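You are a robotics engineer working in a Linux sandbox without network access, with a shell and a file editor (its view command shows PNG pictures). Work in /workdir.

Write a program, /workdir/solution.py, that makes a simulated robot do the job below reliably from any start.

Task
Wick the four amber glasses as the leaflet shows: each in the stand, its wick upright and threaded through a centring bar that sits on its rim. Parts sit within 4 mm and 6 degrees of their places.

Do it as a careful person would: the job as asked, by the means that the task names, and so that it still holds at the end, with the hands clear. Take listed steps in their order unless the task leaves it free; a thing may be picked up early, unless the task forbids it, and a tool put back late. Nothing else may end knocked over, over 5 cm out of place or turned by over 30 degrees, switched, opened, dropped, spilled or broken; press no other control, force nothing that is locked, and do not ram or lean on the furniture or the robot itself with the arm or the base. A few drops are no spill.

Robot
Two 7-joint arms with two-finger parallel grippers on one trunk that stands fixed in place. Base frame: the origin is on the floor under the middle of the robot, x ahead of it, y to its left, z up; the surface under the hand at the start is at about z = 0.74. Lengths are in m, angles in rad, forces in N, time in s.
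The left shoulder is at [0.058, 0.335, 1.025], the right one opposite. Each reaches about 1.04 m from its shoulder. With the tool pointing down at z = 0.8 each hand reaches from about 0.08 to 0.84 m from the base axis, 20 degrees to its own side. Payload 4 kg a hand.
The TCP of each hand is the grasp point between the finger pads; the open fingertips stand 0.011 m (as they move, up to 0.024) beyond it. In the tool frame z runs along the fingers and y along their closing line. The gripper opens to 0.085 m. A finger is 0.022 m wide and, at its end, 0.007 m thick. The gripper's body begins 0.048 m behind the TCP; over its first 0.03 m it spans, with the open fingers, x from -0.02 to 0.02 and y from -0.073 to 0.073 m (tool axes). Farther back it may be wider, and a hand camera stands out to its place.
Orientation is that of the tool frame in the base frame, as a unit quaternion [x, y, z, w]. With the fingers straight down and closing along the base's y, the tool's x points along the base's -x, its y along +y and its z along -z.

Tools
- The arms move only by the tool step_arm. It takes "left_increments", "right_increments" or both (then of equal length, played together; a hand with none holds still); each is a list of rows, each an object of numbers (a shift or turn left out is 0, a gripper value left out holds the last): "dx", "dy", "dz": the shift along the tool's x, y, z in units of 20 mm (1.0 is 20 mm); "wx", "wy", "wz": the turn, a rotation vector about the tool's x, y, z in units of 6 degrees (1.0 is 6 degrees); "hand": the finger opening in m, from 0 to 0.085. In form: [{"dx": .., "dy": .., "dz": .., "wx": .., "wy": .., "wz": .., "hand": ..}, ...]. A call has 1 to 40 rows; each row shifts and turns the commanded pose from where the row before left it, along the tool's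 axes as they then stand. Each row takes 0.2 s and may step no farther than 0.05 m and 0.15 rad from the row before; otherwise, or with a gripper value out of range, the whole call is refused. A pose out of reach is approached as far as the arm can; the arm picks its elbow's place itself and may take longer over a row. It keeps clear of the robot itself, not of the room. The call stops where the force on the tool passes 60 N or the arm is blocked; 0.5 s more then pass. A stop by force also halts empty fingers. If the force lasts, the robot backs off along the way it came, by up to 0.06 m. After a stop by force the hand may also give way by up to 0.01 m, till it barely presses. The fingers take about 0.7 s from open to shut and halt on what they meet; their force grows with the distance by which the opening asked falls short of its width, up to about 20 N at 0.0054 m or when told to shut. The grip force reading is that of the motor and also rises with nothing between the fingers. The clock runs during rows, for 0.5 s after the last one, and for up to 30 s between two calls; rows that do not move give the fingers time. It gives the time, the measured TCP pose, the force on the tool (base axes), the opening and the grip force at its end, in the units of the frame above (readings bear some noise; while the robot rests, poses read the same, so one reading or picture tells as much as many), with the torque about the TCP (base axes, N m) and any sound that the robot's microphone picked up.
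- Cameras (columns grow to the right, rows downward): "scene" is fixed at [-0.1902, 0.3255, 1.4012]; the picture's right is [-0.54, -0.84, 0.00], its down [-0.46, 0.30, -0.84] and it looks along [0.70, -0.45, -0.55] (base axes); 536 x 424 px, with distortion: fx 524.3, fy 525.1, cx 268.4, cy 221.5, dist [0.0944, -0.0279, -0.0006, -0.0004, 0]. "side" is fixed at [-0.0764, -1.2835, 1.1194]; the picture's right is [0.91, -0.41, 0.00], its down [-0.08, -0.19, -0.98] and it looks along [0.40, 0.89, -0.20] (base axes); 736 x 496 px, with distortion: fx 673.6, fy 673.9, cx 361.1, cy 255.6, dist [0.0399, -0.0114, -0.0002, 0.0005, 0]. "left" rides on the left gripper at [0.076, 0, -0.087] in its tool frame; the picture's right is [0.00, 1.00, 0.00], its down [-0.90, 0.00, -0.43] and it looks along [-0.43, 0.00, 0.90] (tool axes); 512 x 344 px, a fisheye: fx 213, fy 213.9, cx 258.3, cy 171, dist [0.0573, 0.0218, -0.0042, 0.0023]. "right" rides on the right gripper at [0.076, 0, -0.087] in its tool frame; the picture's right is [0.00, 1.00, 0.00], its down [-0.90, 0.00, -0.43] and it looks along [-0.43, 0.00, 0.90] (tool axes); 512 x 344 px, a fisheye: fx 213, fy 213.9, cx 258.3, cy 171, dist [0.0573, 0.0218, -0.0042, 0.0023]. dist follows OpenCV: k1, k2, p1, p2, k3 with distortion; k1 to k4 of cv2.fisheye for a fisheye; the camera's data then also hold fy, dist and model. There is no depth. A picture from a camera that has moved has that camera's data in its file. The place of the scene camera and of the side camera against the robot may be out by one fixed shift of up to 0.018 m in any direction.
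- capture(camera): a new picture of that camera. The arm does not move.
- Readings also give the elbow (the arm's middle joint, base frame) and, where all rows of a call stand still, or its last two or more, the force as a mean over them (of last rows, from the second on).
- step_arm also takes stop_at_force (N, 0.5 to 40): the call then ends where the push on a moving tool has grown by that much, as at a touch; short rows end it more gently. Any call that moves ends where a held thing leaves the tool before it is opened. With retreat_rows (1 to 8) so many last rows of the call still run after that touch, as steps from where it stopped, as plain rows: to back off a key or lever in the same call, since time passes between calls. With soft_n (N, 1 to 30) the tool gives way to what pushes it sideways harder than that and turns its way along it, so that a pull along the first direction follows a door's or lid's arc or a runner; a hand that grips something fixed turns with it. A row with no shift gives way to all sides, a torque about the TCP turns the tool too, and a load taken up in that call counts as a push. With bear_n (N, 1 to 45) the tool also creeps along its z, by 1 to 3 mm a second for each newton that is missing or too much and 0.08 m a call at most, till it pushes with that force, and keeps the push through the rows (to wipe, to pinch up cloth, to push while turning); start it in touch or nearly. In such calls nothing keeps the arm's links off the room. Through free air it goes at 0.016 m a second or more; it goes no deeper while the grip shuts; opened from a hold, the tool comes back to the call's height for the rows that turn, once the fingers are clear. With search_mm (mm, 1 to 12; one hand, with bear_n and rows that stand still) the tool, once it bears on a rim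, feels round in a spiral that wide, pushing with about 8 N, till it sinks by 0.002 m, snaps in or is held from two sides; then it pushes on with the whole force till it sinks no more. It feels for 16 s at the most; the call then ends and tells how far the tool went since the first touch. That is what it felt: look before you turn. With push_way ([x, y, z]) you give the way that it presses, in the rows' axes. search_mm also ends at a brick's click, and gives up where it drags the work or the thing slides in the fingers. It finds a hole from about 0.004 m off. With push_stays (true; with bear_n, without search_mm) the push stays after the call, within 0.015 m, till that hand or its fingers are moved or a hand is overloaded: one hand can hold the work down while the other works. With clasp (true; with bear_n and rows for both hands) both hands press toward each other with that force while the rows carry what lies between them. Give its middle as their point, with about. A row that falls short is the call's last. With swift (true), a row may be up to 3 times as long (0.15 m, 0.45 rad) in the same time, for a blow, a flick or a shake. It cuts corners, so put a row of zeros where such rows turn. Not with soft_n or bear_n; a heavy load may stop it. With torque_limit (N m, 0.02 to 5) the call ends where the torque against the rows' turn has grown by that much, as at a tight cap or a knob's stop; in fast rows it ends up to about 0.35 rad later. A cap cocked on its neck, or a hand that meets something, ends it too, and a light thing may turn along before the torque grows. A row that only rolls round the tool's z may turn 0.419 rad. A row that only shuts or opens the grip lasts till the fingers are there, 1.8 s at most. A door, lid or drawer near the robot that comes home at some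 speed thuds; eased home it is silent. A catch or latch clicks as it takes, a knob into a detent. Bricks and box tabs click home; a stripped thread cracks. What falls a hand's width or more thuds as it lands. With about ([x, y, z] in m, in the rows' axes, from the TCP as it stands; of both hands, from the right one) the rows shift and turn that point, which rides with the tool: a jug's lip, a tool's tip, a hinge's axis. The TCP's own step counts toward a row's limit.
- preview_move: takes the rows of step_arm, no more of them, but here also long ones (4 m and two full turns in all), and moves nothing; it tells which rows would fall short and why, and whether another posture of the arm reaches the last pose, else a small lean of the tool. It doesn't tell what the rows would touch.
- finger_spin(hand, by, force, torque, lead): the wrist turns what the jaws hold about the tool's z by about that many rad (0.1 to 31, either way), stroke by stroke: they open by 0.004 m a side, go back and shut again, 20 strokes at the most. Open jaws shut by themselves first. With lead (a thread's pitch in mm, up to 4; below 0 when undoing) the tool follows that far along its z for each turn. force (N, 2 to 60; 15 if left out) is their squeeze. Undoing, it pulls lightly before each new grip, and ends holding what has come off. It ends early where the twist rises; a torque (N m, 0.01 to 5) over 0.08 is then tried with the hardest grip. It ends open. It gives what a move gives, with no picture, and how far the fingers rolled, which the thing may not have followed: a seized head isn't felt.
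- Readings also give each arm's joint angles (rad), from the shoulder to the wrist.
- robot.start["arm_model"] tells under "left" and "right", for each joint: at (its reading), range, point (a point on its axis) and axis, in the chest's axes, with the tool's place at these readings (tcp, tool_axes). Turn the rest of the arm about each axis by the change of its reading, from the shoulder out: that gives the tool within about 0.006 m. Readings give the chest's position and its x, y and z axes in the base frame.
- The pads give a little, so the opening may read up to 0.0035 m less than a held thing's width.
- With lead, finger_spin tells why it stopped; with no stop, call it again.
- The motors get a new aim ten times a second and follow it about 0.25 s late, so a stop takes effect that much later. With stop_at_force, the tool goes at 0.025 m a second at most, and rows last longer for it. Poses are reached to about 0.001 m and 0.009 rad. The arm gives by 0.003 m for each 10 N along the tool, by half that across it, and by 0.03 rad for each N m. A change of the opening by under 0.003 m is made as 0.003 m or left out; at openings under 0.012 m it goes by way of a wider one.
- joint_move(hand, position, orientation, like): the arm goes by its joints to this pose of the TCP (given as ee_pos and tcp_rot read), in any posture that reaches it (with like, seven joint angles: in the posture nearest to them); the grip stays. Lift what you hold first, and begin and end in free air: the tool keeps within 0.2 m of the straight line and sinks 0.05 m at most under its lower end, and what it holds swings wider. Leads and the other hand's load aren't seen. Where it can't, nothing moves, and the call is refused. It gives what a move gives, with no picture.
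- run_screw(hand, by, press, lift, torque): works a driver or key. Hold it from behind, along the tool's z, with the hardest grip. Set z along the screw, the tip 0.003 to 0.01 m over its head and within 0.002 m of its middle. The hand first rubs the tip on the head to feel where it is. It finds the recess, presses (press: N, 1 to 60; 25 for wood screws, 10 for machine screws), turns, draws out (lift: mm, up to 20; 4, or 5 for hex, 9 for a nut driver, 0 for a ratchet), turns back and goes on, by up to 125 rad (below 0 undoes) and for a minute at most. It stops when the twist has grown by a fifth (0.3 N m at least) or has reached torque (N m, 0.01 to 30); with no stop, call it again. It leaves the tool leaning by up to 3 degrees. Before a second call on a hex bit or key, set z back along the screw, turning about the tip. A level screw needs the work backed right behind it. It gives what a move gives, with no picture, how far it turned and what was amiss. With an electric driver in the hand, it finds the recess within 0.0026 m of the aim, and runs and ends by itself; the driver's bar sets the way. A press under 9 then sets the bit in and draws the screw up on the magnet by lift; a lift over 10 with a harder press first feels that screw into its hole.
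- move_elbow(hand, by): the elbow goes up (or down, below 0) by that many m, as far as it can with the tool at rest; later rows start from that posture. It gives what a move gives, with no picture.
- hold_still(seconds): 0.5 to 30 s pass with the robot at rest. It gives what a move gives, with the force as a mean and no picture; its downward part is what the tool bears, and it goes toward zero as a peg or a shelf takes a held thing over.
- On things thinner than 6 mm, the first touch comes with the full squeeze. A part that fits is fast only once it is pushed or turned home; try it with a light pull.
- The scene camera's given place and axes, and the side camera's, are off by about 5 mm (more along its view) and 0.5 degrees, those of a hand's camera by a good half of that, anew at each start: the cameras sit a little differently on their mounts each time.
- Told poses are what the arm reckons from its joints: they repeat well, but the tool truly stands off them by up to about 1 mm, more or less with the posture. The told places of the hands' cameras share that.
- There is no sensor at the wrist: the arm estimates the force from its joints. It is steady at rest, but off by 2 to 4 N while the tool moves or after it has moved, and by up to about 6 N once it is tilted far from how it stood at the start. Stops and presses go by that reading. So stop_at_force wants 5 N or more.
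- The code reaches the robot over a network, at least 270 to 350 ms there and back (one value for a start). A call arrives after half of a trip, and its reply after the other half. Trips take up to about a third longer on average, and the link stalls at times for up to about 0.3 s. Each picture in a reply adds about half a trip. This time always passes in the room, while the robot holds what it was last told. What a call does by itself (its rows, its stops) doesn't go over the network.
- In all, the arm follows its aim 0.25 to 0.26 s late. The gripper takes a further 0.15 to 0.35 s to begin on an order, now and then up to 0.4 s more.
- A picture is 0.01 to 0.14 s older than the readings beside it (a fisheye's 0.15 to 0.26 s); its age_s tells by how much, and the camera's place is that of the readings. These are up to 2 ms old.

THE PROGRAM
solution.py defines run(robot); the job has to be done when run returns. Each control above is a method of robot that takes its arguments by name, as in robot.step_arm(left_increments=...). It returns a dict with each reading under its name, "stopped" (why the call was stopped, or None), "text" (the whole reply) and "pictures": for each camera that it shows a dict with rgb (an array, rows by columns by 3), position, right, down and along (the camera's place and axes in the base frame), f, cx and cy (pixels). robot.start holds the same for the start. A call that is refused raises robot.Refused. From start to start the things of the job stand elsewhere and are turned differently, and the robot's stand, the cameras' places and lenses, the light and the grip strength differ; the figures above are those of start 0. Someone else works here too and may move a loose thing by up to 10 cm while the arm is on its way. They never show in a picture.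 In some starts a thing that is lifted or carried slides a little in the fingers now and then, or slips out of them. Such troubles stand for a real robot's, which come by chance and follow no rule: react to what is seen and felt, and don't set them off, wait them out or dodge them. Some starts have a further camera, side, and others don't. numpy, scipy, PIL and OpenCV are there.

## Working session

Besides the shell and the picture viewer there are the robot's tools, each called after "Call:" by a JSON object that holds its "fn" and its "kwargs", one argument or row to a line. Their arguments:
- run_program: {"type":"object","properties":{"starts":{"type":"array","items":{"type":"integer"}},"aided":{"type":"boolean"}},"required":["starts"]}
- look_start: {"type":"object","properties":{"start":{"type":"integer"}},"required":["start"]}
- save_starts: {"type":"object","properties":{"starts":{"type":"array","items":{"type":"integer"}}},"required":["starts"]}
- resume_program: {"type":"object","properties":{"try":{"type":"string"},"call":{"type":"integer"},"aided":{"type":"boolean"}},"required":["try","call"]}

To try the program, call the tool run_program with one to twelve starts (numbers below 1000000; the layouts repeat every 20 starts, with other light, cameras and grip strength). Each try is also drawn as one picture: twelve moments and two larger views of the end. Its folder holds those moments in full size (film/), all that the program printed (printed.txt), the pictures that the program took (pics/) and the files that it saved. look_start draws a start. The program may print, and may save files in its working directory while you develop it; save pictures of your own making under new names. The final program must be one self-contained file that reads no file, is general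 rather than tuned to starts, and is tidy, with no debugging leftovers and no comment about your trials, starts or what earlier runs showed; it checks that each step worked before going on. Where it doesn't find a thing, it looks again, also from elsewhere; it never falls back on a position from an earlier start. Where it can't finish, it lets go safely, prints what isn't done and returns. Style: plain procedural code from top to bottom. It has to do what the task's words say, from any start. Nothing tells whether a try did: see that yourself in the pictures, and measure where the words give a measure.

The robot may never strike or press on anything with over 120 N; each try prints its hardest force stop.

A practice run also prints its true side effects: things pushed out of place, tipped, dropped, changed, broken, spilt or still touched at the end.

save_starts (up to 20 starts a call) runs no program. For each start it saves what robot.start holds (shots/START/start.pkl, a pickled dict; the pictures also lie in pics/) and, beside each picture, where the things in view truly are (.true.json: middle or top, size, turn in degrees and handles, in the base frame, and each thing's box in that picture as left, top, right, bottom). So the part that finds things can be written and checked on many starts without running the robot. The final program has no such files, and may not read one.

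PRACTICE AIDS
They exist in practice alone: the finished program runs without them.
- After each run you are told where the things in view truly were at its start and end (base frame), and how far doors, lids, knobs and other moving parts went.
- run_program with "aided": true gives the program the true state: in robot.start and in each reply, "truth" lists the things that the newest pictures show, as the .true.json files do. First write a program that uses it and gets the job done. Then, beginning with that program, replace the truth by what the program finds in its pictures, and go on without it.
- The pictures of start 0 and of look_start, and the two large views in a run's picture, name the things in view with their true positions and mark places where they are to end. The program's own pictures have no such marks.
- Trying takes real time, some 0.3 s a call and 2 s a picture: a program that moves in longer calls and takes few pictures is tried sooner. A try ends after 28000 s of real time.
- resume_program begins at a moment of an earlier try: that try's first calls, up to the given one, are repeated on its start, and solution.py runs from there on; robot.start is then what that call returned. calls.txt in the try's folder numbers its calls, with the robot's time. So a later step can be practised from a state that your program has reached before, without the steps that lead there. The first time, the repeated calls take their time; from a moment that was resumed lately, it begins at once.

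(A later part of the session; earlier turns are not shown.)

View /workdir/v/a.png

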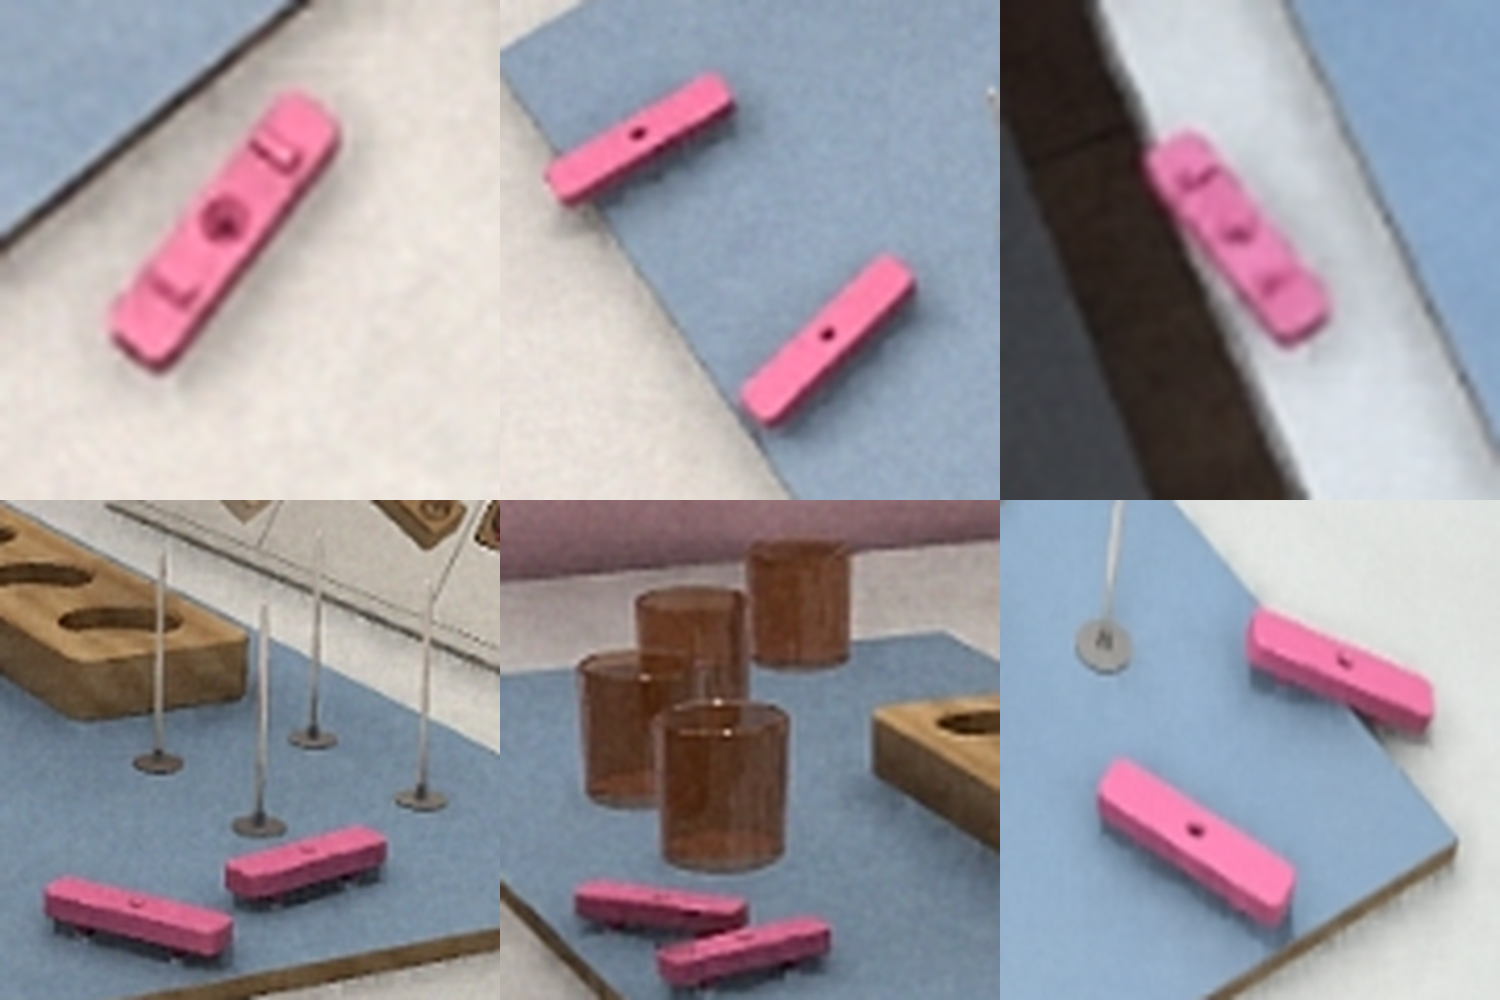

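Call:
{"fn": "look_start", "kwargs": {
  "start": 18
}}

```text
clock: 0.0
left_ee_pos: [0.4821, 0.2514, 1.0292]
left_tcp_rot: [-0.001, 1.0, 0.0, 0.0]
left_wrist_force: [0.0, 0.0, 0.0]
left_wrist_torque: [0.0, 0.0, 0.0]
left_width: 0.0851
left_gripper_force: 0.0
left_joint angles: [-0.295, 0.387, -0.688, 1.527, 0.25, 1.316, 2.719]
left_elbow: [0.2062, 0.3809, 1.416]
right_ee_pos: [0.4455, -0.1139, 1.034]
right_tcp_rot: [0.0, 1.0, 0.0, 0.0]
right_wrist_force: [0.0, 0.0, 0.0]
right_wrist_torque: [0.0, 0.0, 0.0]
right_width: 0.0851
right_gripper_force: 0.1
right_joint angles: [0.093, 0.4, -0.616, 1.475, 0.234, 1.34, 2.417]
right_elbow: [0.22, -0.3222, 1.414]
chest position: [0.0001, -0.0, 1.0249]
chest axes: [[1.0, 0.0, 0.0], [0.0, 1.0, 0.0], [0.0, 0.0, 1.0]]
pictures: runs/002_start18/pics/000_scene.png, runs/002_start18/pics/000_right.png, runs/002_start18/pics/000_left.png, runs/002_start18/pics/000_side.png
```

View /workdir/runs/002_start18/pics/000_scene.png

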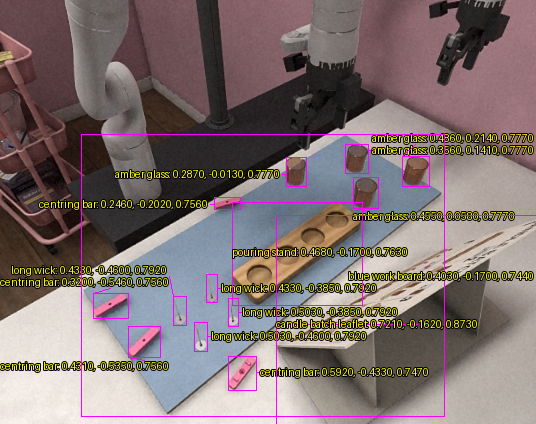

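```bash
cd /workdir; ls runs runs/*; python3 -c "
import pickle
for s in range(20):
    d=pickle.load(open(f'shots/{s}/start.pkl','rb'))
    print(s,[(c,p['rgb'].shape[:2],p['f'],p['cx'],p['cy'],p.get('model'),[round(float(x),3) for x in p.get('dist',[])]) for c,p in d['pictures'].items() if c in('right',)], d['pictures']['right']['position']-d['right_ee_pos'], d['pictures']['side']['position'])
"
```

```text
runs:
002_start18

runs/002_start18:
pics
0 [('right', (344, 512), 213.0, 258.3, 171.0, 'fisheye', [0.057, 0.022, -0.004, 0.002])] [-7.62e-02 -1.00e-04  8.67e-02] [-0.0764 -1.2835  1.1194]
1 [('right', (344, 512), 213.0, 258.3, 171.0, 'fisheye', [0.057, 0.022, -0.004, 0.002])] [-0.0764  0.0001  0.0866] [-0.2857 -1.5447  1.4317]
2 [('right', (344, 512), 213.0, 258.3, 171.0, 'fisheye', [0.057, 0.022, -0.004, 0.002])] [-0.077   0.0001  0.0867] [ 0.5947 -0.9777  1.2545]
3 [('right', (344, 512), 213.0, 258.3, 171.0, 'fisheye', [0.057, 0.022, -0.004, 0.002])] [-0.0764 -0.0002  0.0864] [-0.5314 -1.413   1.3567]
4 [('right', (344, 512), 213.0, 258.3, 171.0, 'fisheye', [0.057, 0.022, -0.004, 0.002])] [-0.0766  0.      0.0866] [-0.163  -1.1246  1.1773]
5 [('right', (344, 512), 213.0, 258.3, 171.0, 'fisheye', [0.057, 0.022, -0.004, 0.002])] [-0.0764 -0.0004  0.0867] [ 0.0493 -1.0004  1.1858]
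6 [('right', (344, 512), 213.0, 258.3, 171.0, 'fisheye', [0.057, 0.022, -0.004, 0.002])] [-0.0765  0.      0.0867] [ 0.2923 -1.397   1.2252]
7 [('right', (344, 512), 213.0, 258.3, 171.0, 'fisheye', [0.057, 0.022, -0.004, 0.002])] [-0.0763  0.      0.0865] [-0.3442 -1.1473  1.1104]
8 [('right', (344, 512), 213.0, 258.3, 171.0, 'fisheye', [0.057, 0.022, -0.004, 0.002])] [-0.0766 -0.0003  0.0867] [ 0.1003 -1.0165  1.1265]
9 [('right', (344, 512), 213.0, 258.3, 171.0, 'fisheye', [0.057, 0.022, -0.004, 0.002])] [-7.66e-02 -1.00e-04  8.68e-02] [ 0.5606 -1.0316  1.1251]
10 [('right', (344, 512), 213.0, 258.3, 171.0, 'fisheye', [0.057, 0.022, -0.004, 0.002])] [-0.0764 -0.0004  0.0868] [-0.1316 -1.2491  1.2053]
11 [('right', (344, 512), 213.0, 258.3, 171.0, 'fisheye', [0.057, 0.022, -0.004, 0.002])] [-0.0766  0.0002  0.0869] [-0.1165 -1.2276  1.2994]
12 [('right', (344, 512), 213.0, 258.3, 171.0, 'fisheye', [0.057, 0.022, -0.004, 0.002])] [-7.65e-02  1.00e-04  8.64e-02] [-0.0252 -1.6037  1.3766]
13 [('right', (344, 512), 213.0, 258.3, 171.0, 'fisheye', [0.057, 0.022, -0.004, 0.002])] [-0.0766  0.0003  0.0865] [-0.1328 -1.5874  1.496 ]
14 [('right', (344, 512), 213.0, 258.3, 171.0, 'fisheye', [0.057, 0.022, -0.004, 0.002])] [-0.0768 -0.0001  0.0864] [-0.2665 -1.6256  1.2979]
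15 [('right', (344, 512), 213.0, 258.3, 171.0, 'fisheye', [0.057, 0.022, -0.004, 0.002])] [-0.0761 -0.0001  0.0867] [ 0.011  -0.9707  1.2167]
16 [('right', (344, 512), 213.0, 258.3, 171.0, 'fisheye', [0.057, 0.022, -0.004, 0.002])] [-0.0764  0.0002  0.0869] [ 0.0124 -0.915   1.2849]
17 [('right', (344, 512), 213.0, 258.3, 171.0, 'fisheye', [0.057, 0.022, -0.004, 0.002])] [-0.0766 -0.0002  0.0865] [ 0.5199 -1.268   1.2344]
18 [('right', (344, 512), 213.0, 258.3, 171.0, 'fisheye', [0.057, 0.022, -0.004, 0.002])] [-0.0761  0.0005  0.0868] [ 0.0182 -0.9248  1.2238]
19 [('right', (344, 512), 213.0, 258.3, 171.0, 'fisheye', [0.057, 0.022, -0.004, 0.002])] [-0.0763 -0.0002  0.0868] [ 0.0274 -1.3105  1.1567]
```

```bash
mkdir -p /workdir/dev && cd /workdir && cat > dev/lib.py <<'EOF'
import numpy as np, cv2, json, pickle, glob
from PIL import Image
from scipy.spatial.transform import Rotation as Rot
def load(path):
    p=json.load(open(path[:-4]+'.json')); p['rgb']=np.array(Image.open(path).convert('RGB'))
    for k in('position','right','down','along','dist'): p[k]=np.array(p[k],float)
    return p
def proj(p,X):
    X=np.asarray(X,float); R=np.array([p['right'],p['down'],p['along']]); c=(X-p['position'])@R.T
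    if p['model']=='fisheye':
        r=np.hypot(c[...,0],c[...,1])+1e-12; t=np.arctan2(r,c[...,2]); k=p['dist']; t2=t*t
        d=t*(1+t2*(k[0]+t2*(k[1]+t2*(k[2]+t2*k[3]))))/r
        return np.stack([p['cx']+p['f']*d*c[...,0],p['cy']+p['fy']*d*c[...,1]],-1)
    x=c[...,0]/c[...,2];y=c[...,1]/c[...,2];k=p['dist'];r2=x*x+y*y;s=1+k[0]*r2+k[1]*r2*r2
    return np.stack([p['cx']+p['f']*(x*s+2*k[2]*x*y+k[3]*(r2+2*x*x)),p['cy']+p['fy']*(y*s+k[2]*(r2+2*y*y)+2*k[3]*x*y)],-1)
def ortho(p,x0,x1,y0,y1,z,res=0.0005):
    xs=np.arange(x1,x0,-res);ys=np.arange(y1,y0,-res)
    X=np.stack(np.broadcast_arrays(xs[:,None],ys[None,:],z),-1)
    uv=proj(p,X).astype(np.float32)
    return cv2.remap(p['rgb'],uv[...,0],uv[...,1],cv2.INTER_CUBIC)
def sheet(ims,cols,path,scale=1):
    ims=[np.array(Image.open(i).convert('RGB')) if isinstance(i,str) else i for i in ims]
    ims=[cv2.resize(i,None,fx=scale,fy=scale,interpolation=cv2.INTER_CUBIC if scale>1 else cv2.INTER_AREA) if scale!=1 else i for i in ims]
    h=max(i.shape[0] for i in ims);w=max(i.shape[1] for i in ims);rows=-(-len(ims)//cols)
    W=np.zeros((h*rows,w*cols,3),np.uint8)
    for k,i in enumerate(ims): W[h*(k//cols):h*(k//cols)+i.shape[0],w*(k%cols):w*(k%cols)+i.shape[1]]=i
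    Image.fromarray(W).save(path)
EOF
python3 -c "
import sys; sys.path.insert(0,'dev')
from lib import *
p=load('shots/0/pics/000_right.png')
o=ortho(p,0.408,0.528,-0.35,0.01,0.777,0.00025)
for y in (-.1125,-.0375,.0375,.1125):
    cv2.circle(o,(int((0.01+0.17-y)/.00025),240),int(.028/.00025),(255,0,0),1)
cv2.rectangle(o,(80,240-168),(80+1280,240+168),(255,0,0),1)
sheet([o],1,'v/a.png')
"
cat > solution.py <<'EOF'
import numpy as np, pickle, time
from scipy.spatial.transform import Rotation as Rot
def down(yaw):
    return Rot.from_euler('z',yaw,degrees=True)*Rot.from_quat([0,1,0,0])
def run(robot):
    S={'last':robot.start}
    cmd={h:(np.array(robot.start[h+'_ee_pos']),Rot.from_quat(robot.start[h+'_tcp_rot'])) for h in('left','right')}
    def move(h,p,R,grip=None,step=0.03,still=0,**kw):
        p0,R0=cmd[h]; p=np.array(p,float); rv=(R0.inv()*R).as_rotvec()
        n=max(1,int(np.ceil(max(np.linalg.norm(p-p0)/step,np.linalg.norm(rv)/0.14))))
        rows=[];Rk=R0
        for k in range(n):
            d=Rk.inv().apply((p-p0)/n)/0.02; w=np.degrees(rv/n)/6
            rows.append(dict(dx=d[0],dy=d[1],dz=d[2],wx=w[0],wy=w[1],wz=w[2])); Rk=Rk*Rot.from_rotvec(rv/n)
        rows=[{k:float(v) for k,v in r.items()} for r in rows]+[{'dx':0.0} for _ in range(still)]
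        if grip is not None:
            for r in rows: r['hand']=grip
        t=time.time()
        r=robot.step_arm(**{h+'_increments':rows},**kw); cmd[h]=(p,R)
        e=np.array(r[h+'_ee_pos'])-p
        print('move',np.round(p,4),'err',np.round(e*1000,1),np.round(np.degrees((Rot.from_quat(r[h+'_tcp_rot'])*R.inv()).as_rotvec()),2),'F',r[h+'_wrist_force'],'w',r[h+'_width'],r[h+'_gripper_force'],r['stopped'],list(r['pictures']),r['clock'],round(time.time()-t,1))
        if r['stopped']: print(r['text']); cmd[h]=(np.array(r[h+'_ee_pos']),R)
        return r
    def cap(c):
        r=robot.capture(camera=c); return r
    H='right'
    r=move(H,[0.468,-0.2,0.92],down(0)); print(r['text']); print(r.keys())
    r=cap(H); print(r['text']); print(r.keys())
    move(H,[0.468,-0.2075,0.82],down(0)); cap(H)
    move(H,[0.468,-0.2075,0.88],down(0))
    move(H,[0.329,-0.107,0.88],down(0)); cap(H)
    move(H,[0.329,-0.107,0.88],down(90)); cap(H)
    move(H,[0.329,-0.107,0.83],down(90)); cap(H)
    move(H,[0.329,-0.107,0.795],down(90)); cap(H)
    move(H,[0.329,-0.107,0.795],down(90),grip=0.045,still=3); cap(H)
    move(H,[0.329,-0.107,0.84],down(90)); cap(H)
    move(H,[0.468,-0.2825,0.84],down(90)); cap(H)
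    move(H,[0.468,-0.2825,0.826],down(90)); cap(H)
    r=move(H,[0.468,-0.2825,0.79],down(90),step=0.002,stop_at_force=6); cap(H)
    p=cmd[H][0]
    move(H,p,down(90),grip=0.075,still=3); cap(H)
    move(H,[0.468,-0.2825,0.89],down(90)); cap(H)
    move(H,[0.433,-0.385,0.89],down(0),grip=0.04); cap(H)
    move(H,[0.433,-0.385,0.86],down(0)); cap(H)
    move(H,[0.433,-0.385,0.832],down(0)); r=cap(H)
    print([t for t in r['truth'] if 'glass' in t['name']])
    move(H,[0.433,-0.385,0.832],down(0),grip=0.0,still=4); cap(H)
    move(H,[0.433,-0.385,0.92],down(0)); cap(H); cap('side')
    move(H,[0.468,-0.2825,0.92],down(0)); cap(H)
    r=move(H,[0.468,-0.2825,0.865],down(0)); cap(H)
    r=move(H,[0.468,-0.2825,0.845],down(0),step=0.002,stop_at_force=5); cap(H); cap('side')
    move(H,cmd[H][0],down(0),grip=0.03,still=4); cap(H)
    move(H,[0.468,-0.2825,0.89],down(0)); r=cap(H)
    print([t for t in r['truth'] if 'wick' in t['name']])
EOF
```

```text
(no output)
```

View /workdir/v/a.png

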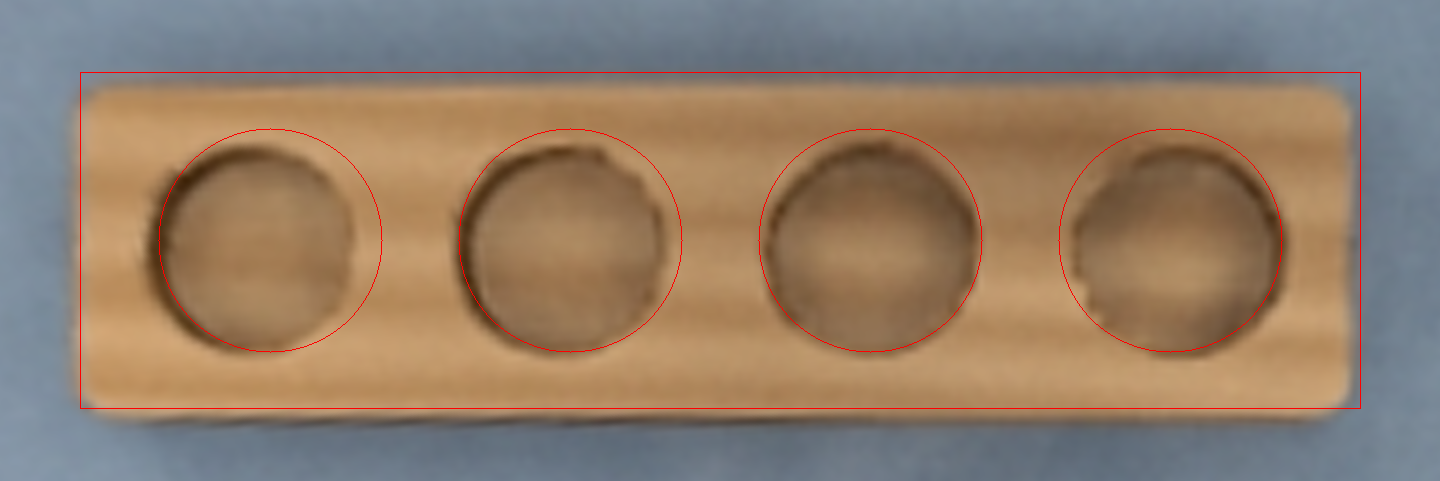

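```bash
cd /workdir && sed -i 's/-0.2825/-0.287/g; s/-0.2075/-0.209/g' solution.py
```

```text
(no output)
```

Call:
{"fn": "run_program", "kwargs": {
  "starts": [0],
  "aided": true
}}

```text
start 0: the program ran to its end; ended at 55 s after 49 calls; force stops 0; side effects: wicking glass4 is still touched; picture: runs/003_start0/film.png
truly, at the start (base frame, m): amber glass middle [0.473, 0.194, 0.777], turned -1.0 degrees; long wick middle [0.503, -0.385, 0.792], turned -90.0 degrees; centring bar middle [0.277, -0.189, 0.756], turned 134.0 degrees; amber glass middle [0.389, 0.103, 0.777], turned 70.0 degrees; long wick middle [0.503, -0.46, 0.792], turned -90.0 degrees; centring bar middle [0.418, -0.516, 0.756], turned -170.0 degrees; amber glass middle [0.329, -0.009, 0.777], turned 125.0 degrees; long wick middle [0.433, -0.385, 0.792], turned -90.0 degrees; centring bar middle [0.288, -0.247, 0.756], turned 13.0 degrees; amber glass middle [0.329, -0.107, 0.777], turned 54.0 degrees; long wick middle [0.433, -0.46, 0.792], turned -90.0 degrees; centring bar middle [0.342, -0.534, 0.756], turned -56.0 degrees; pouring stand middle [0.468, -0.17, 0.763], turned -90.0 degrees; blue work board middle [0.403, -0.17, 0.744], turned -90.0 degrees; candle batch leaflet middle [0.727, -0.193, 0.873], turned -87.0 degrees
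truly, at the end (base frame, m): amber glass middle [0.473, 0.194, 0.777], turned -1.0 degrees; long wick middle [0.503, -0.385, 0.792], turned -90.0 degrees; centring bar middle [0.277, -0.189, 0.756], turned 134.0 degrees; amber glass middle [0.389, 0.103, 0.777], turned 70.0 degrees; long wick middle [0.503, -0.46, 0.792], turned -90.0 degrees; centring bar middle [0.418, -0.516, 0.756], turned -170.0 degrees; amber glass middle [0.329, -0.009, 0.777], turned 125.0 degrees; long wick middle [0.433, -0.385, 0.792], turned -90.0 degrees; centring bar middle [0.288, -0.247, 0.756], turned 13.0 degrees; amber glass middle [0.483, -0.288, 0.89], turned -17.0 degrees; long wick middle [0.433, -0.46, 0.792], turned -90.0 degrees; centring bar middle [0.342, -0.534, 0.756], turned -56.0 degrees; pouring stand middle [0.469, -0.17, 0.763], turned -90.0 degrees; blue work board middle [0.403, -0.17, 0.744], turned -90.0 degrees; candle batch leaflet middle [0.727, -0.193, 0.873], turned -87.0 degrees
  0.832] err [-45.8  58.9 -55.3] [-0.11 -1.03 -0.46] F [0.7, -0.6, 25.7] w 0.05 17.0 None [] 41.1 2.6
move [ 0.433 -0.385  0.92 ] err [-47.6  59.6 -65. ] [-0.34 -0.23 -0.34] F [0.7, 1.0, -2.1] w 0.05 17.4 None [] 43.0 2.0
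move [ 0.468 -0.287  0.92 ] err [-47.   59.7 -65.5] [-0.11 -0.46 -0.34] F [-0.3, 2.6, -0.6] w 0.05 17.8 None [] 45.7 2.2
move [ 0.468 -0.287  0.865] err [-46.2  59.1 -60.8] [-0.11 -0.69 -0.46] F [1.3, -1.0, 12.1] w 0.0503 18.1 None [] 47.4 1.8
move [ 0.468 -0.287  0.845] err [-46.3  59.4 -40.7] [-0.11 -0.69 -0.46] F [2.3, 1.9, 1.3] w 0.0503 18.1 stopped in row 2 (right hand): the force on the tool changed by as much as was asked; the commanded pose now lies on the row's line, as far along as the tool got [] 49.2 2.3
clock: 49.2
left_ee_pos: [0.4857, 0.2436, 1.0372]
left_tcp_rot: [0.0, 1.0, 0.0, 0.001]
left_wrist_force: [-0.2, 1.0, 0.3]
left_wrist_torque: [-0.11, -0.01, -0.11]
left_width: 0.0852
left_gripper_force: 0.1
left_joint angles: [-0.302, 0.405, -0.737, 1.491, 0.274, 1.351, 2.686]
left_elbow: [0.212, 0.385, 1.4129]
right_ee_pos: [0.4217, -0.2276, 0.8043]
right_tcp_rot: [0.004, 1.0, -0.001, 0.006]
right_wrist_force: [2.3, 1.9, 1.3]
right_wrist_torque: [-0.23, 0.25, 0.14]
right_width: 0.0503
right_gripper_force: 18.1
right_joint angles: [-0.51, 1.382, -1.662, 2.054, 1.375, 1.564, 1.581]
right_elbow: [0.4139, -0.542, 1.1099]
right joints allow a turn about the tool's z of: [6.283, -1.396]
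chest position: [0.0001, 0.0, 1.025]
chest axes: [[1.0, 0.0, 0.0], [0.0, 1.0, 0.0], [0.0, 0.0, 1.0]]
stopped in row 2 (right hand): the force on the tool changed by as much as was asked; the commanded pose now lies on the row's line, as far along as the tool got
move [ 0.4217 -0.2276  0.8043] err [-0.4  0.1  0.1] [-0.23 -0.34 -0.34] F [0.2, 2.1, -0.6] w 0.0503 18.1 None [] 52.1 3.3
move [ 0.468 -0.287  0.89 ] err [-1.3 -0.5  0. ] [-0.23 -0.23 -0.46] F [0.4, 0.2, 0.0] w 0.0503 18.4 None [] 54.2 3.2
[{'name': 'long wick', 'centre': [0.503, -0.385, 0.792], 'size': [0.02, 0.02, 0.086], 'yaw': -90.0, 'tilt': 0, 'foot_top_z': [0.749, 0.834]}, {'name': 'long wick', 'centre': [0.503, -0.46, 0.792], 'size': [0.02, 0.02, 0.086], 'yaw': -90.0, 'tilt': 0, 'foot_top_z': [0.749, 0.834]}, {'name': 'long wick', 'centre': [0.433, -0.385, 0.792], 'size': [0.02, 0.02, 0.086], 'yaw': -90.0, 'tilt': 0, 'foot_top_z': [0.749, 0.834]}, {'name': 'long wick', 'centre': [0.433, -0.46, 0.792], 'size': [0.02, 0.02, 0.086], 'yaw': -90.0, 'tilt': 0, 'foot_top_z': [0.749, 0.834]}]
```

```bash
cd /workdir; ls runs/003_start0 runs/003_start0/pics | head -30; grep -E "^move|^stopped" runs/003_start0/printed.txt | cut -c1-200; head -c 1500 runs/003_start0/calls.txt
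```

```text
runs/003_start0:
calls.txt
film
film.png
pics
printed.txt
solution.py

runs/003_start0/pics:
000_left.json
000_left.png
000_right.json
000_right.png
000_scene.json
000_scene.png
000_side.json
000_side.png
002_right.json
002_right.png
004_right.json
004_right.png
008_right.json
008_right.png
011_right.json
011_right.png
013_right.json
013_right.png
015_right.json
015_right.png
018_right.json
move [ 0.468 -0.2    0.92 ] err [-0.1  0.4 -0.2] [-0.11  0.    0.11] F [0.4, 1.4, 1.7] w 0.0852 0.0 None [] 1.9 1.4
move [ 0.468 -0.209  0.82 ] err [ 0.   0.3 -0.1] [0.   0.   0.11] F [0.9, -0.7, -0.5] w 0.0852 0.0 None [] 4.1 1.2
move [ 0.468 -0.209  0.88 ] err [-0.4 -0.2  0.7] [ 0.   -0.11  0.11] F [1.1, 2.1, -0.7] w 0.0852 0.1 None [] 6.1 0.8
move [ 0.329 -0.107  0.88 ] err [-0.1  0.5  0. ] [ 0.   -0.11  0.11] F [-0.2, 2.1, -1.2] w 0.0852 0.1 None [] 8.3 1.5
move [ 0.329 -0.107  0.88 ] err [-0.4 -0.2 -0.5] [-0.   -0.16 -0.08] F [0.3, 0.9, -1.3] w 0.0852 0.1 None [] 12.2 2.0
move [ 0.329 -0.107  0.83 ] err [-0.5  0.7 -0.2] [ 0.    0.   -0.08] F [1.3, 1.6, 0.2] w 0.0852 0.1 None [] 13.9 0.9
move [ 0.329 -0.107  0.795] err [-0.3  0.1  0.1] [ 0.    0.   -0.08] F [-0.1, 0.5, 1.1] w 0.0852 0.1 None [] 15.6 0.9
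move [ 0.329 -0.107  0.795] err [-0.2  0.1 -0.2] [-0.   -0.16 -0.08] F [0.4, 0.0, 1.2] w 0.0512 19.4 None [] 19.0 2.6
move [ 0.329 -0.107  0.84 ] err [-0.4  0.5  0.2] [-0.   -0.16 -0.08] F [0.9, 4.3, 0.1] w 0.0512 18.9 None [] 20.7 1.4
move [ 0.468 -0.287  0.84 ] err [-46.9  59.5   0.1] [-0.   -0.16 -0.08] F [1.1, 0.6, -0.8] w 0.0512 19.5 None [] 23.8 2.8
move [ 0.468 -0.287  0.826] err [-46.7  60.    0.2] [-0.   -0.16 -0.08] F [0.4, 4.3, 0.1] w 0.0512 19.5 None [] 25.4 1.4
move [ 0.468 -0.287  0.79 ] err [-46.7  60.1  33. ] [-0.   -0.16 -0.08] F [-0.5, 2.7, 1.3] w 0.0512 19.3 stopped in row 3 (right hand): the force on the tool changed by as much as was asked; the comma
stopped in row 3 (right hand): the force on the tool changed by as much as was asked; the commanded pose now lies on the row's line, as far along as the tool got
move [ 0.4213 -0.2269  0.823 ] err [0. 0. 0.] [-0.   -0.16 -0.08] F [-0.5, 2.8, 1.0] w 0.0751 0.1 None [] 30.0 2.7
move [ 0.468 -0.287  0.89 ] err [-47.2  59.4 -65.9] [-0.   -0.16 -0.65] F [-0.5, 1.7, 1.1] w 0.0751 0.5 None [] 31.5 1.4
move [ 0.433 -0.385  0.89 ] err [-47.7  59.2 -66. ] [-0.34 -0.23 -0.46] F [1.2, 1.0, 0.5] w 0.0496 17.1 None [] 35.3 4.0
move [ 0.433 -0.385  0.86 ] err [-47.2  58.6 -63.9] [-0.34 -0.34 -0.46] F [3.5, 1.5, 4.5] w 0.0496 17.0 None [] 37.0 1.7
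move [ 0.433 -0.385  0.832] err [-45.9  58.7 -55.3] [-0.11 -1.03 -0.46] F [0.9, -1.1, 25.2] w 0.0496 17.5 None [] 38.7 1.6
move [ 0.433 -0.385  0.832] err [-45.8  58.9 -55.3] [-0.11 -1.03 -0.46] F [0.7, -0.6, 25.7] w 0.05 17.0 None [] 41.1 2.6
move [ 0.433 -0.385  0.92 ] err [-47.6  59.6 -65. ] [-0.34 -0.23 -0.34] F [0.7, 1.0, -2.1] w 0.05 17.4 None [] 43.0 2.0
move [ 0.468 -0.287  0.92 ] err [-47.   59.7 -65.5] [-0.11 -0.46 -0.34] F [-0.3, 2.6, -0.6] w 0.05 17.8 None [] 45.7 2.2
move [ 0.468 -0.287  0.865] err [-46.2  59.1 -60.8] [-0.11 -0.69 -0.46] F [1.3, -1.0, 12.1] w 0.0503 18.1 None [] 47.4 1.8
move [ 0.468 -0.287  0.845] err [-46.3  59.4 -40.7] [-0.11 -0.69 -0.46] F [2.3, 1.9, 1.3] w 0.0503 18.1 stopped in row 2 (right hand): the force on the tool changed by as much as was asked; the comman
stopped in row 2 (right hand): the force on the tool changed by as much as was asked; the commanded pose now lies on the row's line, as far along as the tool got
move [ 0.4217 -0.2276  0.8043] err [-0.4  0.1  0.1] [-0.23 -0.34 -0.34] F [0.2, 2.1, -0.6] w 0.0503 18.1 None [] 52.1 3.3
move [ 0.468 -0.287  0.89 ] err [-1.3 -0.5  0. ] [-0.23 -0.23 -0.46] F [0.4, 0.2, 0.0] w 0.0503 18.4 None [] 54.2 3.2
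1 1.9 s step_arm
2 2.3 s capture
3 4.1 s step_arm
4 4.5 s capture
5 6.1 s step_arm
6 8.3 s step_arm
7 8.7 s capture
8 12.2 s step_arm
9 12.5 s capture
10 13.9 s step_arm
11 14.2 s capture
12 15.6 s step_arm
13 16.0 s capture
14 19.0 s step_arm
15 19.3 s capture
16 20.7 s step_arm
17 21.1 s capture
18 23.8 s step_arm
19 24.1 s capture
20 25.4 s step_arm
21 25.7 s capture
22 27.4 s step_arm
23 27.8 s capture
24 30.0 s step_arm
25 30.3 s capture
26 31.5 s step_arm
27 31.9 s capture
28 35.3 s step_arm
29 35.6 s capture
30 37.0 s step_arm
31 37.5 s capture
32 38.7 s step_arm
33 39.0 s capture
34 41.1 s step_arm
35 41.4 s capture
36 43.0 s step_arm
37 43.3 s capture
38 43.9 s capture
39 45.7 s step_arm
40 46.0 s capture
41 47.4 s step_arm
42 47.8 s capture
43 49.2 s step_arm
44 49.6 s capture
45 50.1 s capture
46 52.1 s step_arm
47 52.5 s capture
48 54.2 s step_arm
49 54.6 s capture
```

View /workdir/runs/003_start0/film.png

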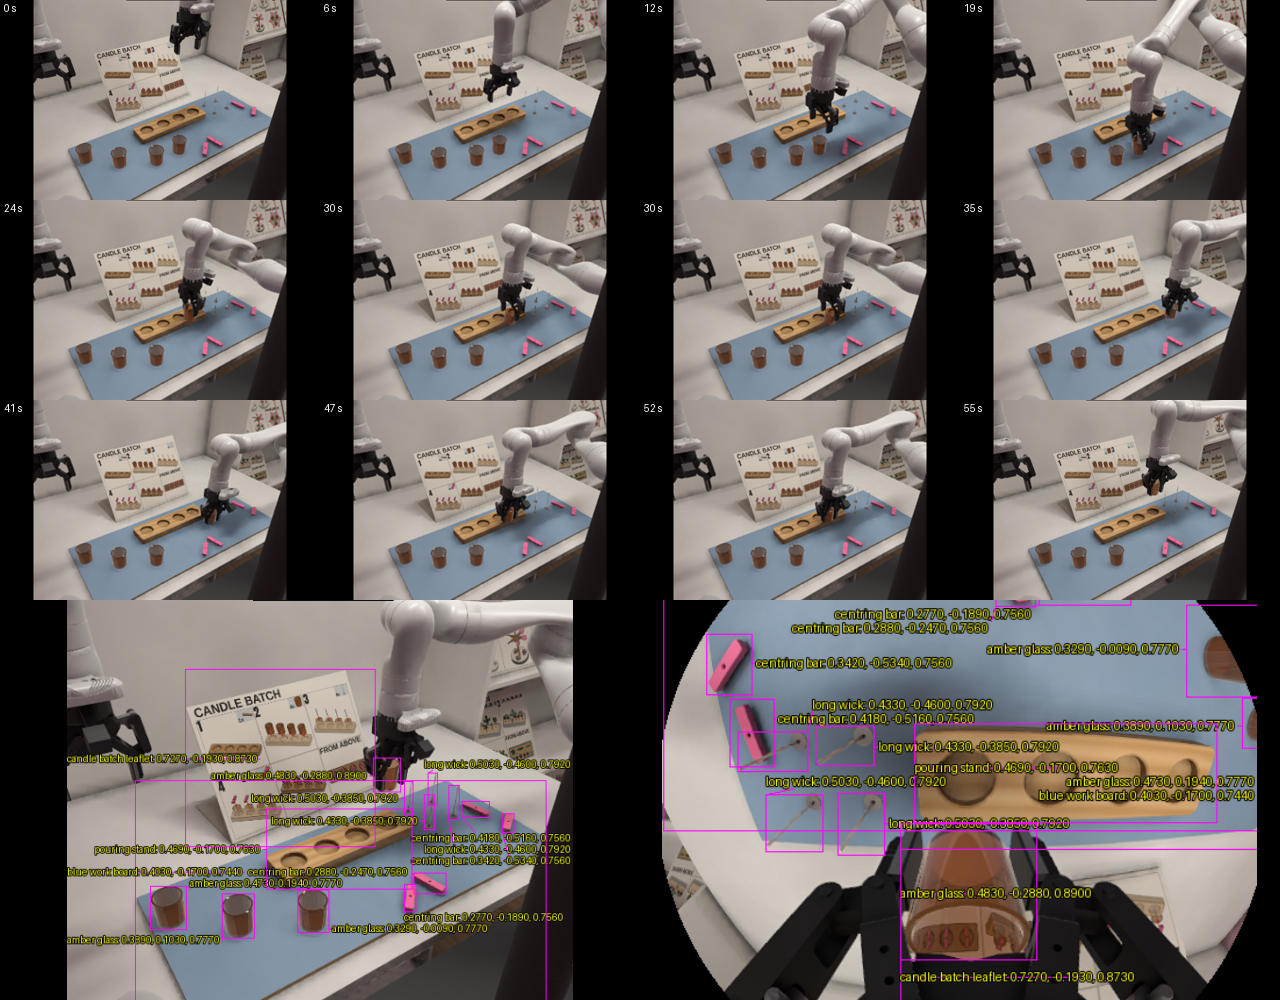

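```bash
cd /workdir && ls runs/003_start0/pics/*.png | xargs -n1 basename | tr '\n' ' '; cat runs/003_start0/pics/004_right.json; python3 -c "
import sys; sys.path.insert(0,'dev')
from lib import *
f=sorted(glob.glob('runs/003_start0/pics/*_right.png'))
sheet([f[i] for i in (1,2,3,5,8,9)],3,'v/a.png',1.25)
"; sed -n 1,45p runs/003_start0/printed.txt | cut -c1-400 | grep -v "^left"
```

```text
000_left.png 000_right.png 000_scene.png 000_side.png 002_right.png 004_right.png 008_right.png 011_right.png 013_right.png 015_right.png 018_right.png 020_right.png 022_right.png 025_right.png 027_right.png 030_right.png 032_right.png 035_right.png 037_right.png 039_right.png 042_right.png 044_right.png 045_side.png 047_right.png 050_right.png 052_right.png 053_side.png 055_right.png 058_right.png {"position": [0.3917, -0.2089, 0.9069], "right": [-0.0022, 1.0, 0.0008], "down": [0.9029, 0.0017, 0.4299], "along": [0.4299, 0.0017, -0.9029], "f": 213.0, "cx": 258.3, "cy": 171.0, "fy": 213.9, "dist": [0.0573, 0.0218, -0.0042, 0.0023], "model": "fisheye", "age_s": 0.183}move [ 0.468 -0.2    0.92 ] err [-0.1  0.4 -0.2] [-0.11  0.    0.11] F [0.4, 1.4, 1.7] w 0.0852 0.0 None [] 1.9 1.4
clock: 1.9
right_ee_pos: [0.4679, -0.1996, 0.9198]
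right_tcp_rot: [-0.001, 1.0, -0.001, 0.0]
right_wrist_force: [0.4, 1.4, 1.7]
right_wrist_torque: [-0.25, 0.02, 0.12]
right_width: 0.0852
right_gripper_force: 0.0
right_joint angles: [-0.342, 0.644, -1.026, 1.738, 0.611, 1.117, 2.264]
right_elbow: [0.2911, -0.4211, 1.3641]
right joints allow a turn about the tool's z of: [6.283, -1.396]
chest position: [0.0001, 0.0, 1.025]
chest axes: [[1.0, 0.0, 0.0], [0.0, 1.0, 0.0], [0.0, 0.0, 1.0]]
dict_keys(['stopped', 'text', 'clock', 'left_ee_pos', 'left_tcp_rot', 'left_wrist_force', 'left_wrist_torque', 'left_width', 'left_gripper_force', 'left_joint angles', 'left_elbow', 'right_ee_pos', 'right_tcp_rot', 'right_wrist_force', 'right_wrist_torque', 'right_width', 'right_gripper_force', 'right_joint angles', 'right_elbow', "right joints allow a turn about the tool's z of", 'chest position'
taken
dict_keys(['stopped', 'text', 'taken', 'truth', 'pictures'])
move [ 0.468 -0.209  0.82 ] err [ 0.   0.3 -0.1] [0.   0.   0.11] F [0.9, -0.7, -0.5] w 0.0852 0.0 None [] 4.1 1.2
move [ 0.468 -0.209  0.88 ] err [-0.4 -0.2  0.7] [ 0.   -0.11  0.11] F [1.1, 2.1, -0.7] w 0.0852 0.1 None [] 6.1 0.8
move [ 0.329 -0.107  0.88 ] err [-0.1  0.5  0. ] [ 0.   -0.11  0.11] F [-0.2, 2.1, -1.2] w 0.0852 0.1 None [] 8.3 1.5
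move [ 0.329 -0.107  0.88 ] err [-0.4 -0.2 -0.5] [-0.   -0.16 -0.08] F [0.3, 0.9, -1.3] w 0.0852 0.1 None [] 12.2 2.0
move [ 0.329 -0.107  0.83 ] err [-0.5  0.7 -0.2] [ 0.    0.   -0.08] F [1.3, 1.6, 0.2] w 0.0852 0.1 None [] 13.9 0.9
move [ 0.329 -0.107  0.795] err [-0.3  0.1  0.1] [ 0.    0.   -0.08] F [-0.1, 0.5, 1.1] w 0.0852 0.1 None [] 15.6 0.9
move [ 0.329 -0.107  0.795] err [-0.2  0.1 -0.2] [-0.   -0.16 -0.08] F [0.4, 0.0, 1.2] w 0.0512 19.4 None [] 19.0 2.6
move [ 0.329 -0.107  0.84 ] err [-0.4  0.5  0.2] [-0.   -0.16 -0.08] F [0.9, 4.3, 0.1] w 0.0512 18.9 None [] 20.7 1.4
move [ 0.468 -0.287  0.84 ] err [-46.9  59.5   0.1] [-0.   -0.16 -0.08] F [1.1, 0.6, -0.8] w 0.0512 19.5 None [] 23.8 2.8
move [ 0.468 -0.287  0.826] err [-46.7  60.    0.2] [-0.   -0.16 -0.08] F [0.4, 4.3, 0.1] w 0.0512 19.5 None [] 25.4 1.4
move [ 0.468 -0.287  0.79 ] err [-46.7  60.1  33. ] [-0.   -0.16 -0.08] F [-0.5, 2.7, 1.3] w 0.0512 19.3 stopped in row 3 (right hand): the force on the tool changed by as much as was asked; the commanded pose now lies on the row's line, as far along as the tool got [] 27.4 1.8
clock: 27.4
right_ee_pos: [0.4213, -0.2269, 0.823]
```

View /workdir/v/a.png

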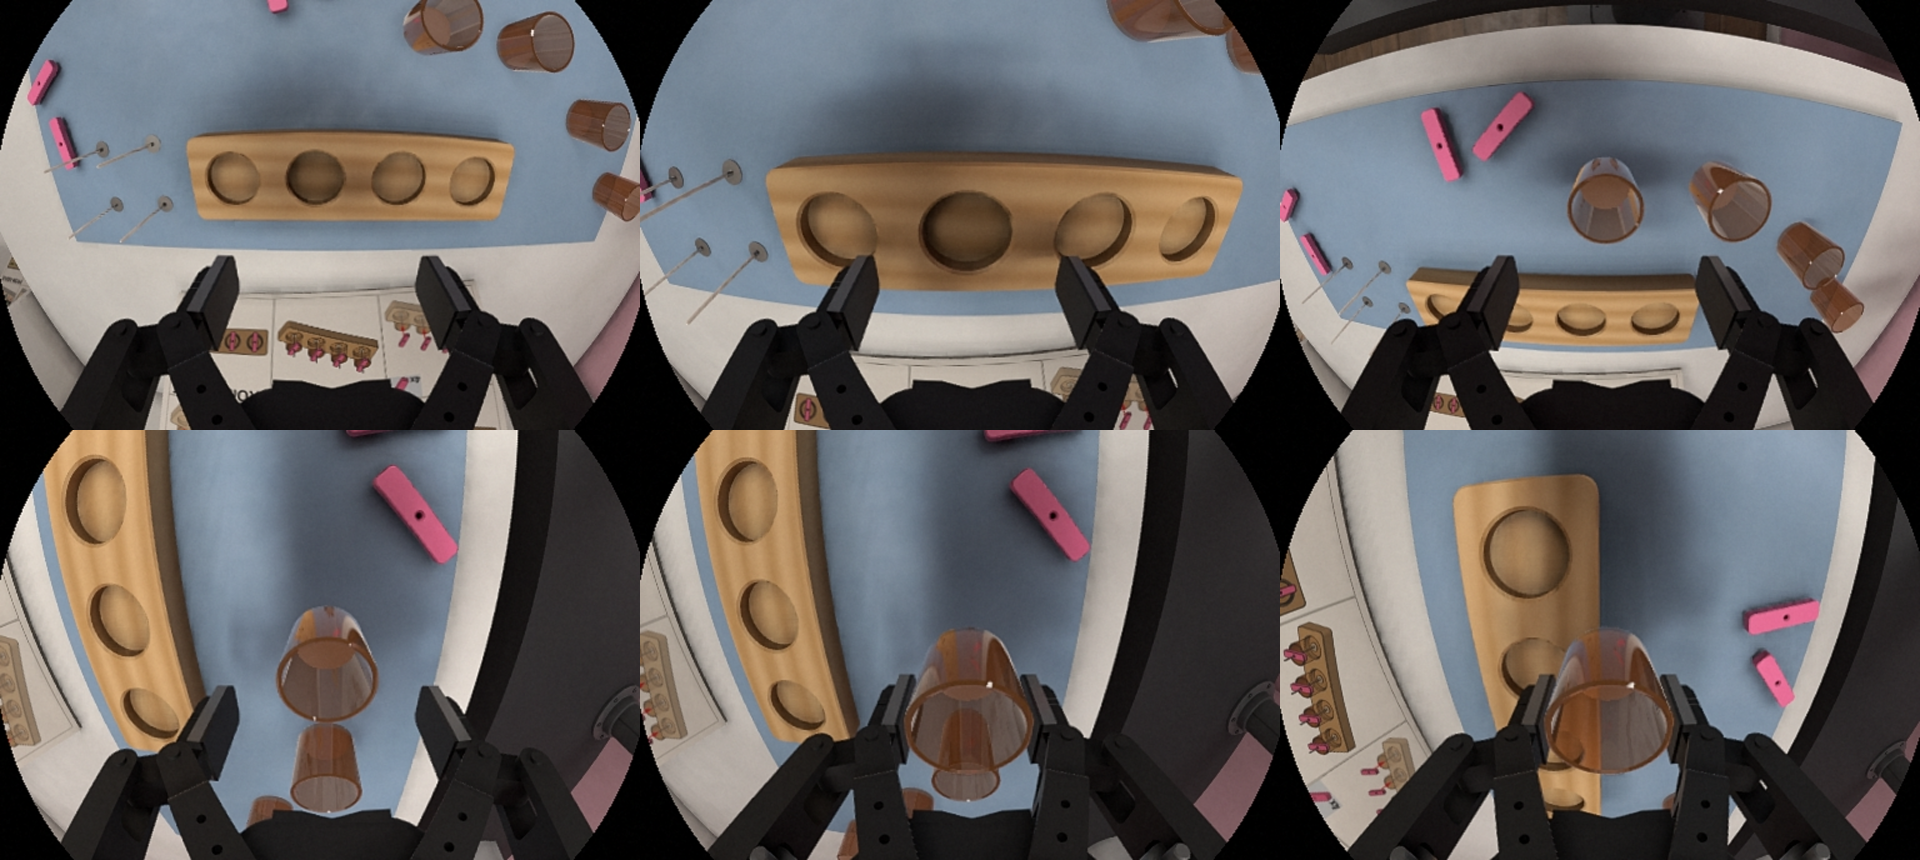

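```bash
cd /workdir && cat > dev/head.py <<'EOF'
import numpy as np, pickle, time, json
from scipy.spatial.transform import Rotation as Rot
def down(yaw,pitch=0,roll=0):
    return Rot.from_euler('z',yaw,degrees=True)*Rot.from_quat([0,1,0,0])*Rot.from_euler('yx',[pitch,roll],degrees=True)
class Dev:
    def __init__(s,robot):
        s.robot=robot; s.log=[]; s.last=robot.start
        s.cmd={h:(np.array(robot.start[h+'_ee_pos']),Rot.from_quat(robot.start[h+'_tcp_rot'])) for h in('left','right')}
    def rows(s,h,p,R,step=0.03):
        p0,R0=s.cmd[h]; p=np.array(p,float); rv=(R0.inv()*R).as_rotvec()
        n=max(1,int(np.ceil(max(np.linalg.norm(p-p0)/step,np.linalg.norm(rv)/0.14))))
        rows=[];Rk=R0
        for k in range(n):
            d=Rk.inv().apply((p-p0)/n)/0.02; w=np.degrees(rv/n)/6
            rows.append(dict(dx=d[0],dy=d[1],dz=d[2],wx=w[0],wy=w[1],wz=w[2])); Rk=Rk*Rot.from_rotvec(rv/n)
        return [{k:float(v) for k,v in r.items()} for r in rows]
    def move(s,h,p,R,grip=None,step=0.03,still=0,**kw):
        p=np.array(p,float)
        rows=s.rows(h,p,R,step)+[{'dx':0.0} for _ in range(still)]
        if grip is not None:
            for r in rows: r['hand']=grip
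        r=s.robot.step_arm(**{h+'_increments':rows},**kw); s.cmd[h]=(p,R); s.last=r
        e=np.array(r[h+'_ee_pos'])-p; a=np.degrees((Rot.from_quat(r[h+'_tcp_rot'])*R.inv()).as_rotvec())
        print('move',np.round(p,4),'err',np.round(e*1000,1),np.round(a,1),'F',r[h+'_wrist_force'],'w',r[h+'_width'],r[h+'_gripper_force'],'q',r[h+'_joint angles'],r['clock'])
        t=r['text'].split('chest axes')[1].split('\n')[1:]
        if t: print('   >>',t,[k for k in r if k not in s.robot.start])
        if r['stopped'] or np.linalg.norm(e)>0.004 or np.linalg.norm(a)>2 or 'bear_n' in kw: s.cmd[h]=(np.array(r[h+'_ee_pos']),Rot.from_quat(r[h+'_tcp_rot']))
        return r
    def cap(s,c,tag=''):
        r=s.robot.capture(camera=c)
        s.log.append(dict(tag=tag,cam=c,pic=r['pictures'][c],truth=r.get('truth'),last={k:v for k,v in s.last.items() if k not in('pictures','truth','text')}))
        pickle.dump(s.log,open('log.pkl','wb')); return r
EOF
cat dev/head.py - > solution.py <<'EOF'
def run(robot):
    D=Dev(robot); move,cap=D.move,D.cap
    H='right'
    for tgt in ([0.6,0.28,0.8],[0.47,-0.287,0.84]):
        r=robot.preview_move(right_increments=D.rows(H,tgt,down(90))); print({k:v for k,v in r.items()})
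    move(H,[0.468,-0.17,0.86],down(0)); cap(H,'cal')
    move(H,[0.468,-0.17,0.86],down(0,25)); cap(H,'cal')
    move(H,[0.468,-0.17,0.86],down(0,-25)); cap(H,'cal')
    move(H,[0.468,-0.209,0.84],down(-90)); cap(H,'cal')
    move(H,[0.468,-0.17,0.86],down(-170)); cap(H,'cal')
    move(H,[0.468,-0.287,0.82],down(-90)); cap(H,'cal')
    move(H,[0.468,-0.287,0.88],down(-90))
    move(H,[0.329,-0.107,0.88],down(-90)); cap(H,'glass')
    move(H,[0.329,-0.107,0.83],down(-90)); cap(H,'glass')
    move(H,[0.329,-0.107,0.795],down(-90)); cap(H,'glass')
    move(H,[0.329,-0.107,0.795],down(-90),grip=0.045,still=3); cap(H,'gheld')
    move(H,[0.329,-0.107,0.84],down(-90))
    move(H,[0.468,-0.287,0.84],down(-90)); cap(H,'gheld'); cap('side')
    move(H,[0.468,-0.287,0.828],down(-90))
    r=move(H,[0.468,-0.287,0.79],down(-90),step=0.002,stop_at_force=7); cap(H,'gheld')
    p=D.cmd[H][0]
    move(H,p,down(-90),grip=0.075,still=3)
    move(H,[0.468,-0.287,0.86],down(-90)); r=cap(H,'gplaced')
    print([t for t in r['truth'] if 'glass' in t['name'] or 'stand' in t['name']])
    move(H,[0.468,-0.287,0.89],down(-90))
    move(H,[0.433,-0.385,0.89],down(0),grip=0.04); cap(H,'wick')
    move(H,[0.433,-0.385,0.86],down(0)); cap(H,'wick')
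    move(H,[0.433,-0.385,0.826],down(0)); r=cap(H,'wick')
    move(H,[0.433,-0.385,0.826],down(0),grip=0.0,still=4); cap(H,'wheld')
    move(H,[0.433,-0.385,0.92],down(0)); cap(H,'wheld')
    move(H,[0.468,-0.287,0.92],down(0)); cap(H,'wheld')
    r=move(H,[0.468,-0.287,0.865],down(0)); cap(H,'wheld')
    r=move(H,[0.468,-0.287,0.835],down(0),step=0.002,stop_at_force=5); cap(H,'wheld'); cap('side')
    move(H,D.cmd[H][0],down(0),grip=0.03,still=4); cap(H,'wplaced')
    move(H,[0.468,-0.287,0.89],down(0)); r=cap(H,'wplaced')
    print([t for t in r['truth'] if 'wick' in t['name']])
    move(H,[0.288,-0.247,0.89],down(13)); cap(H,'bar')
    move(H,[0.288,-0.247,0.80],down(13),grip=0.04); cap(H,'bar')
    move(H,[0.288,-0.247,0.775],down(13)); cap(H,'bar')
    move(H,[0.288,-0.247,0.75],down(13),step=0.002,stop_at_force=6); cap(H,'bar')
    p=D.cmd[H][0]+[0,0,0.004]
    move(H,p,down(13));
    move(H,p,down(13),grip=0.008,still=4); cap(H,'bheld')
    move(H,[0.288,-0.247,0.90],down(13))
    move(H,[0.468,-0.287,0.90],down(0)); cap(H,'bheld')
    move(H,[0.468,-0.287,0.875],down(0)); cap(H,'bheld');cap('side')
    move(H,[0.468,-0.287,0.855],down(0),step=0.002,stop_at_force=6); cap(H,'bheld')
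    move(H,[0.468,-0.287,0.825],down(0),step=0.002,stop_at_force=6); cap(H,'bheld')
    move(H,D.cmd[H][0],down(0),grip=0.035,still=4); cap(H,'bplaced')
    move(H,[0.468,-0.287,0.89],down(0)); r=cap(H,'bplaced')
    print([t for t in r['truth'] if abs(t['centre'][0]-0.468)<0.02])
    move(H,[0.40,-0.287,0.87],down(0,-35)); r=cap(H,'bplaced');cap('side')
EOF
```

```text
(no output)
```

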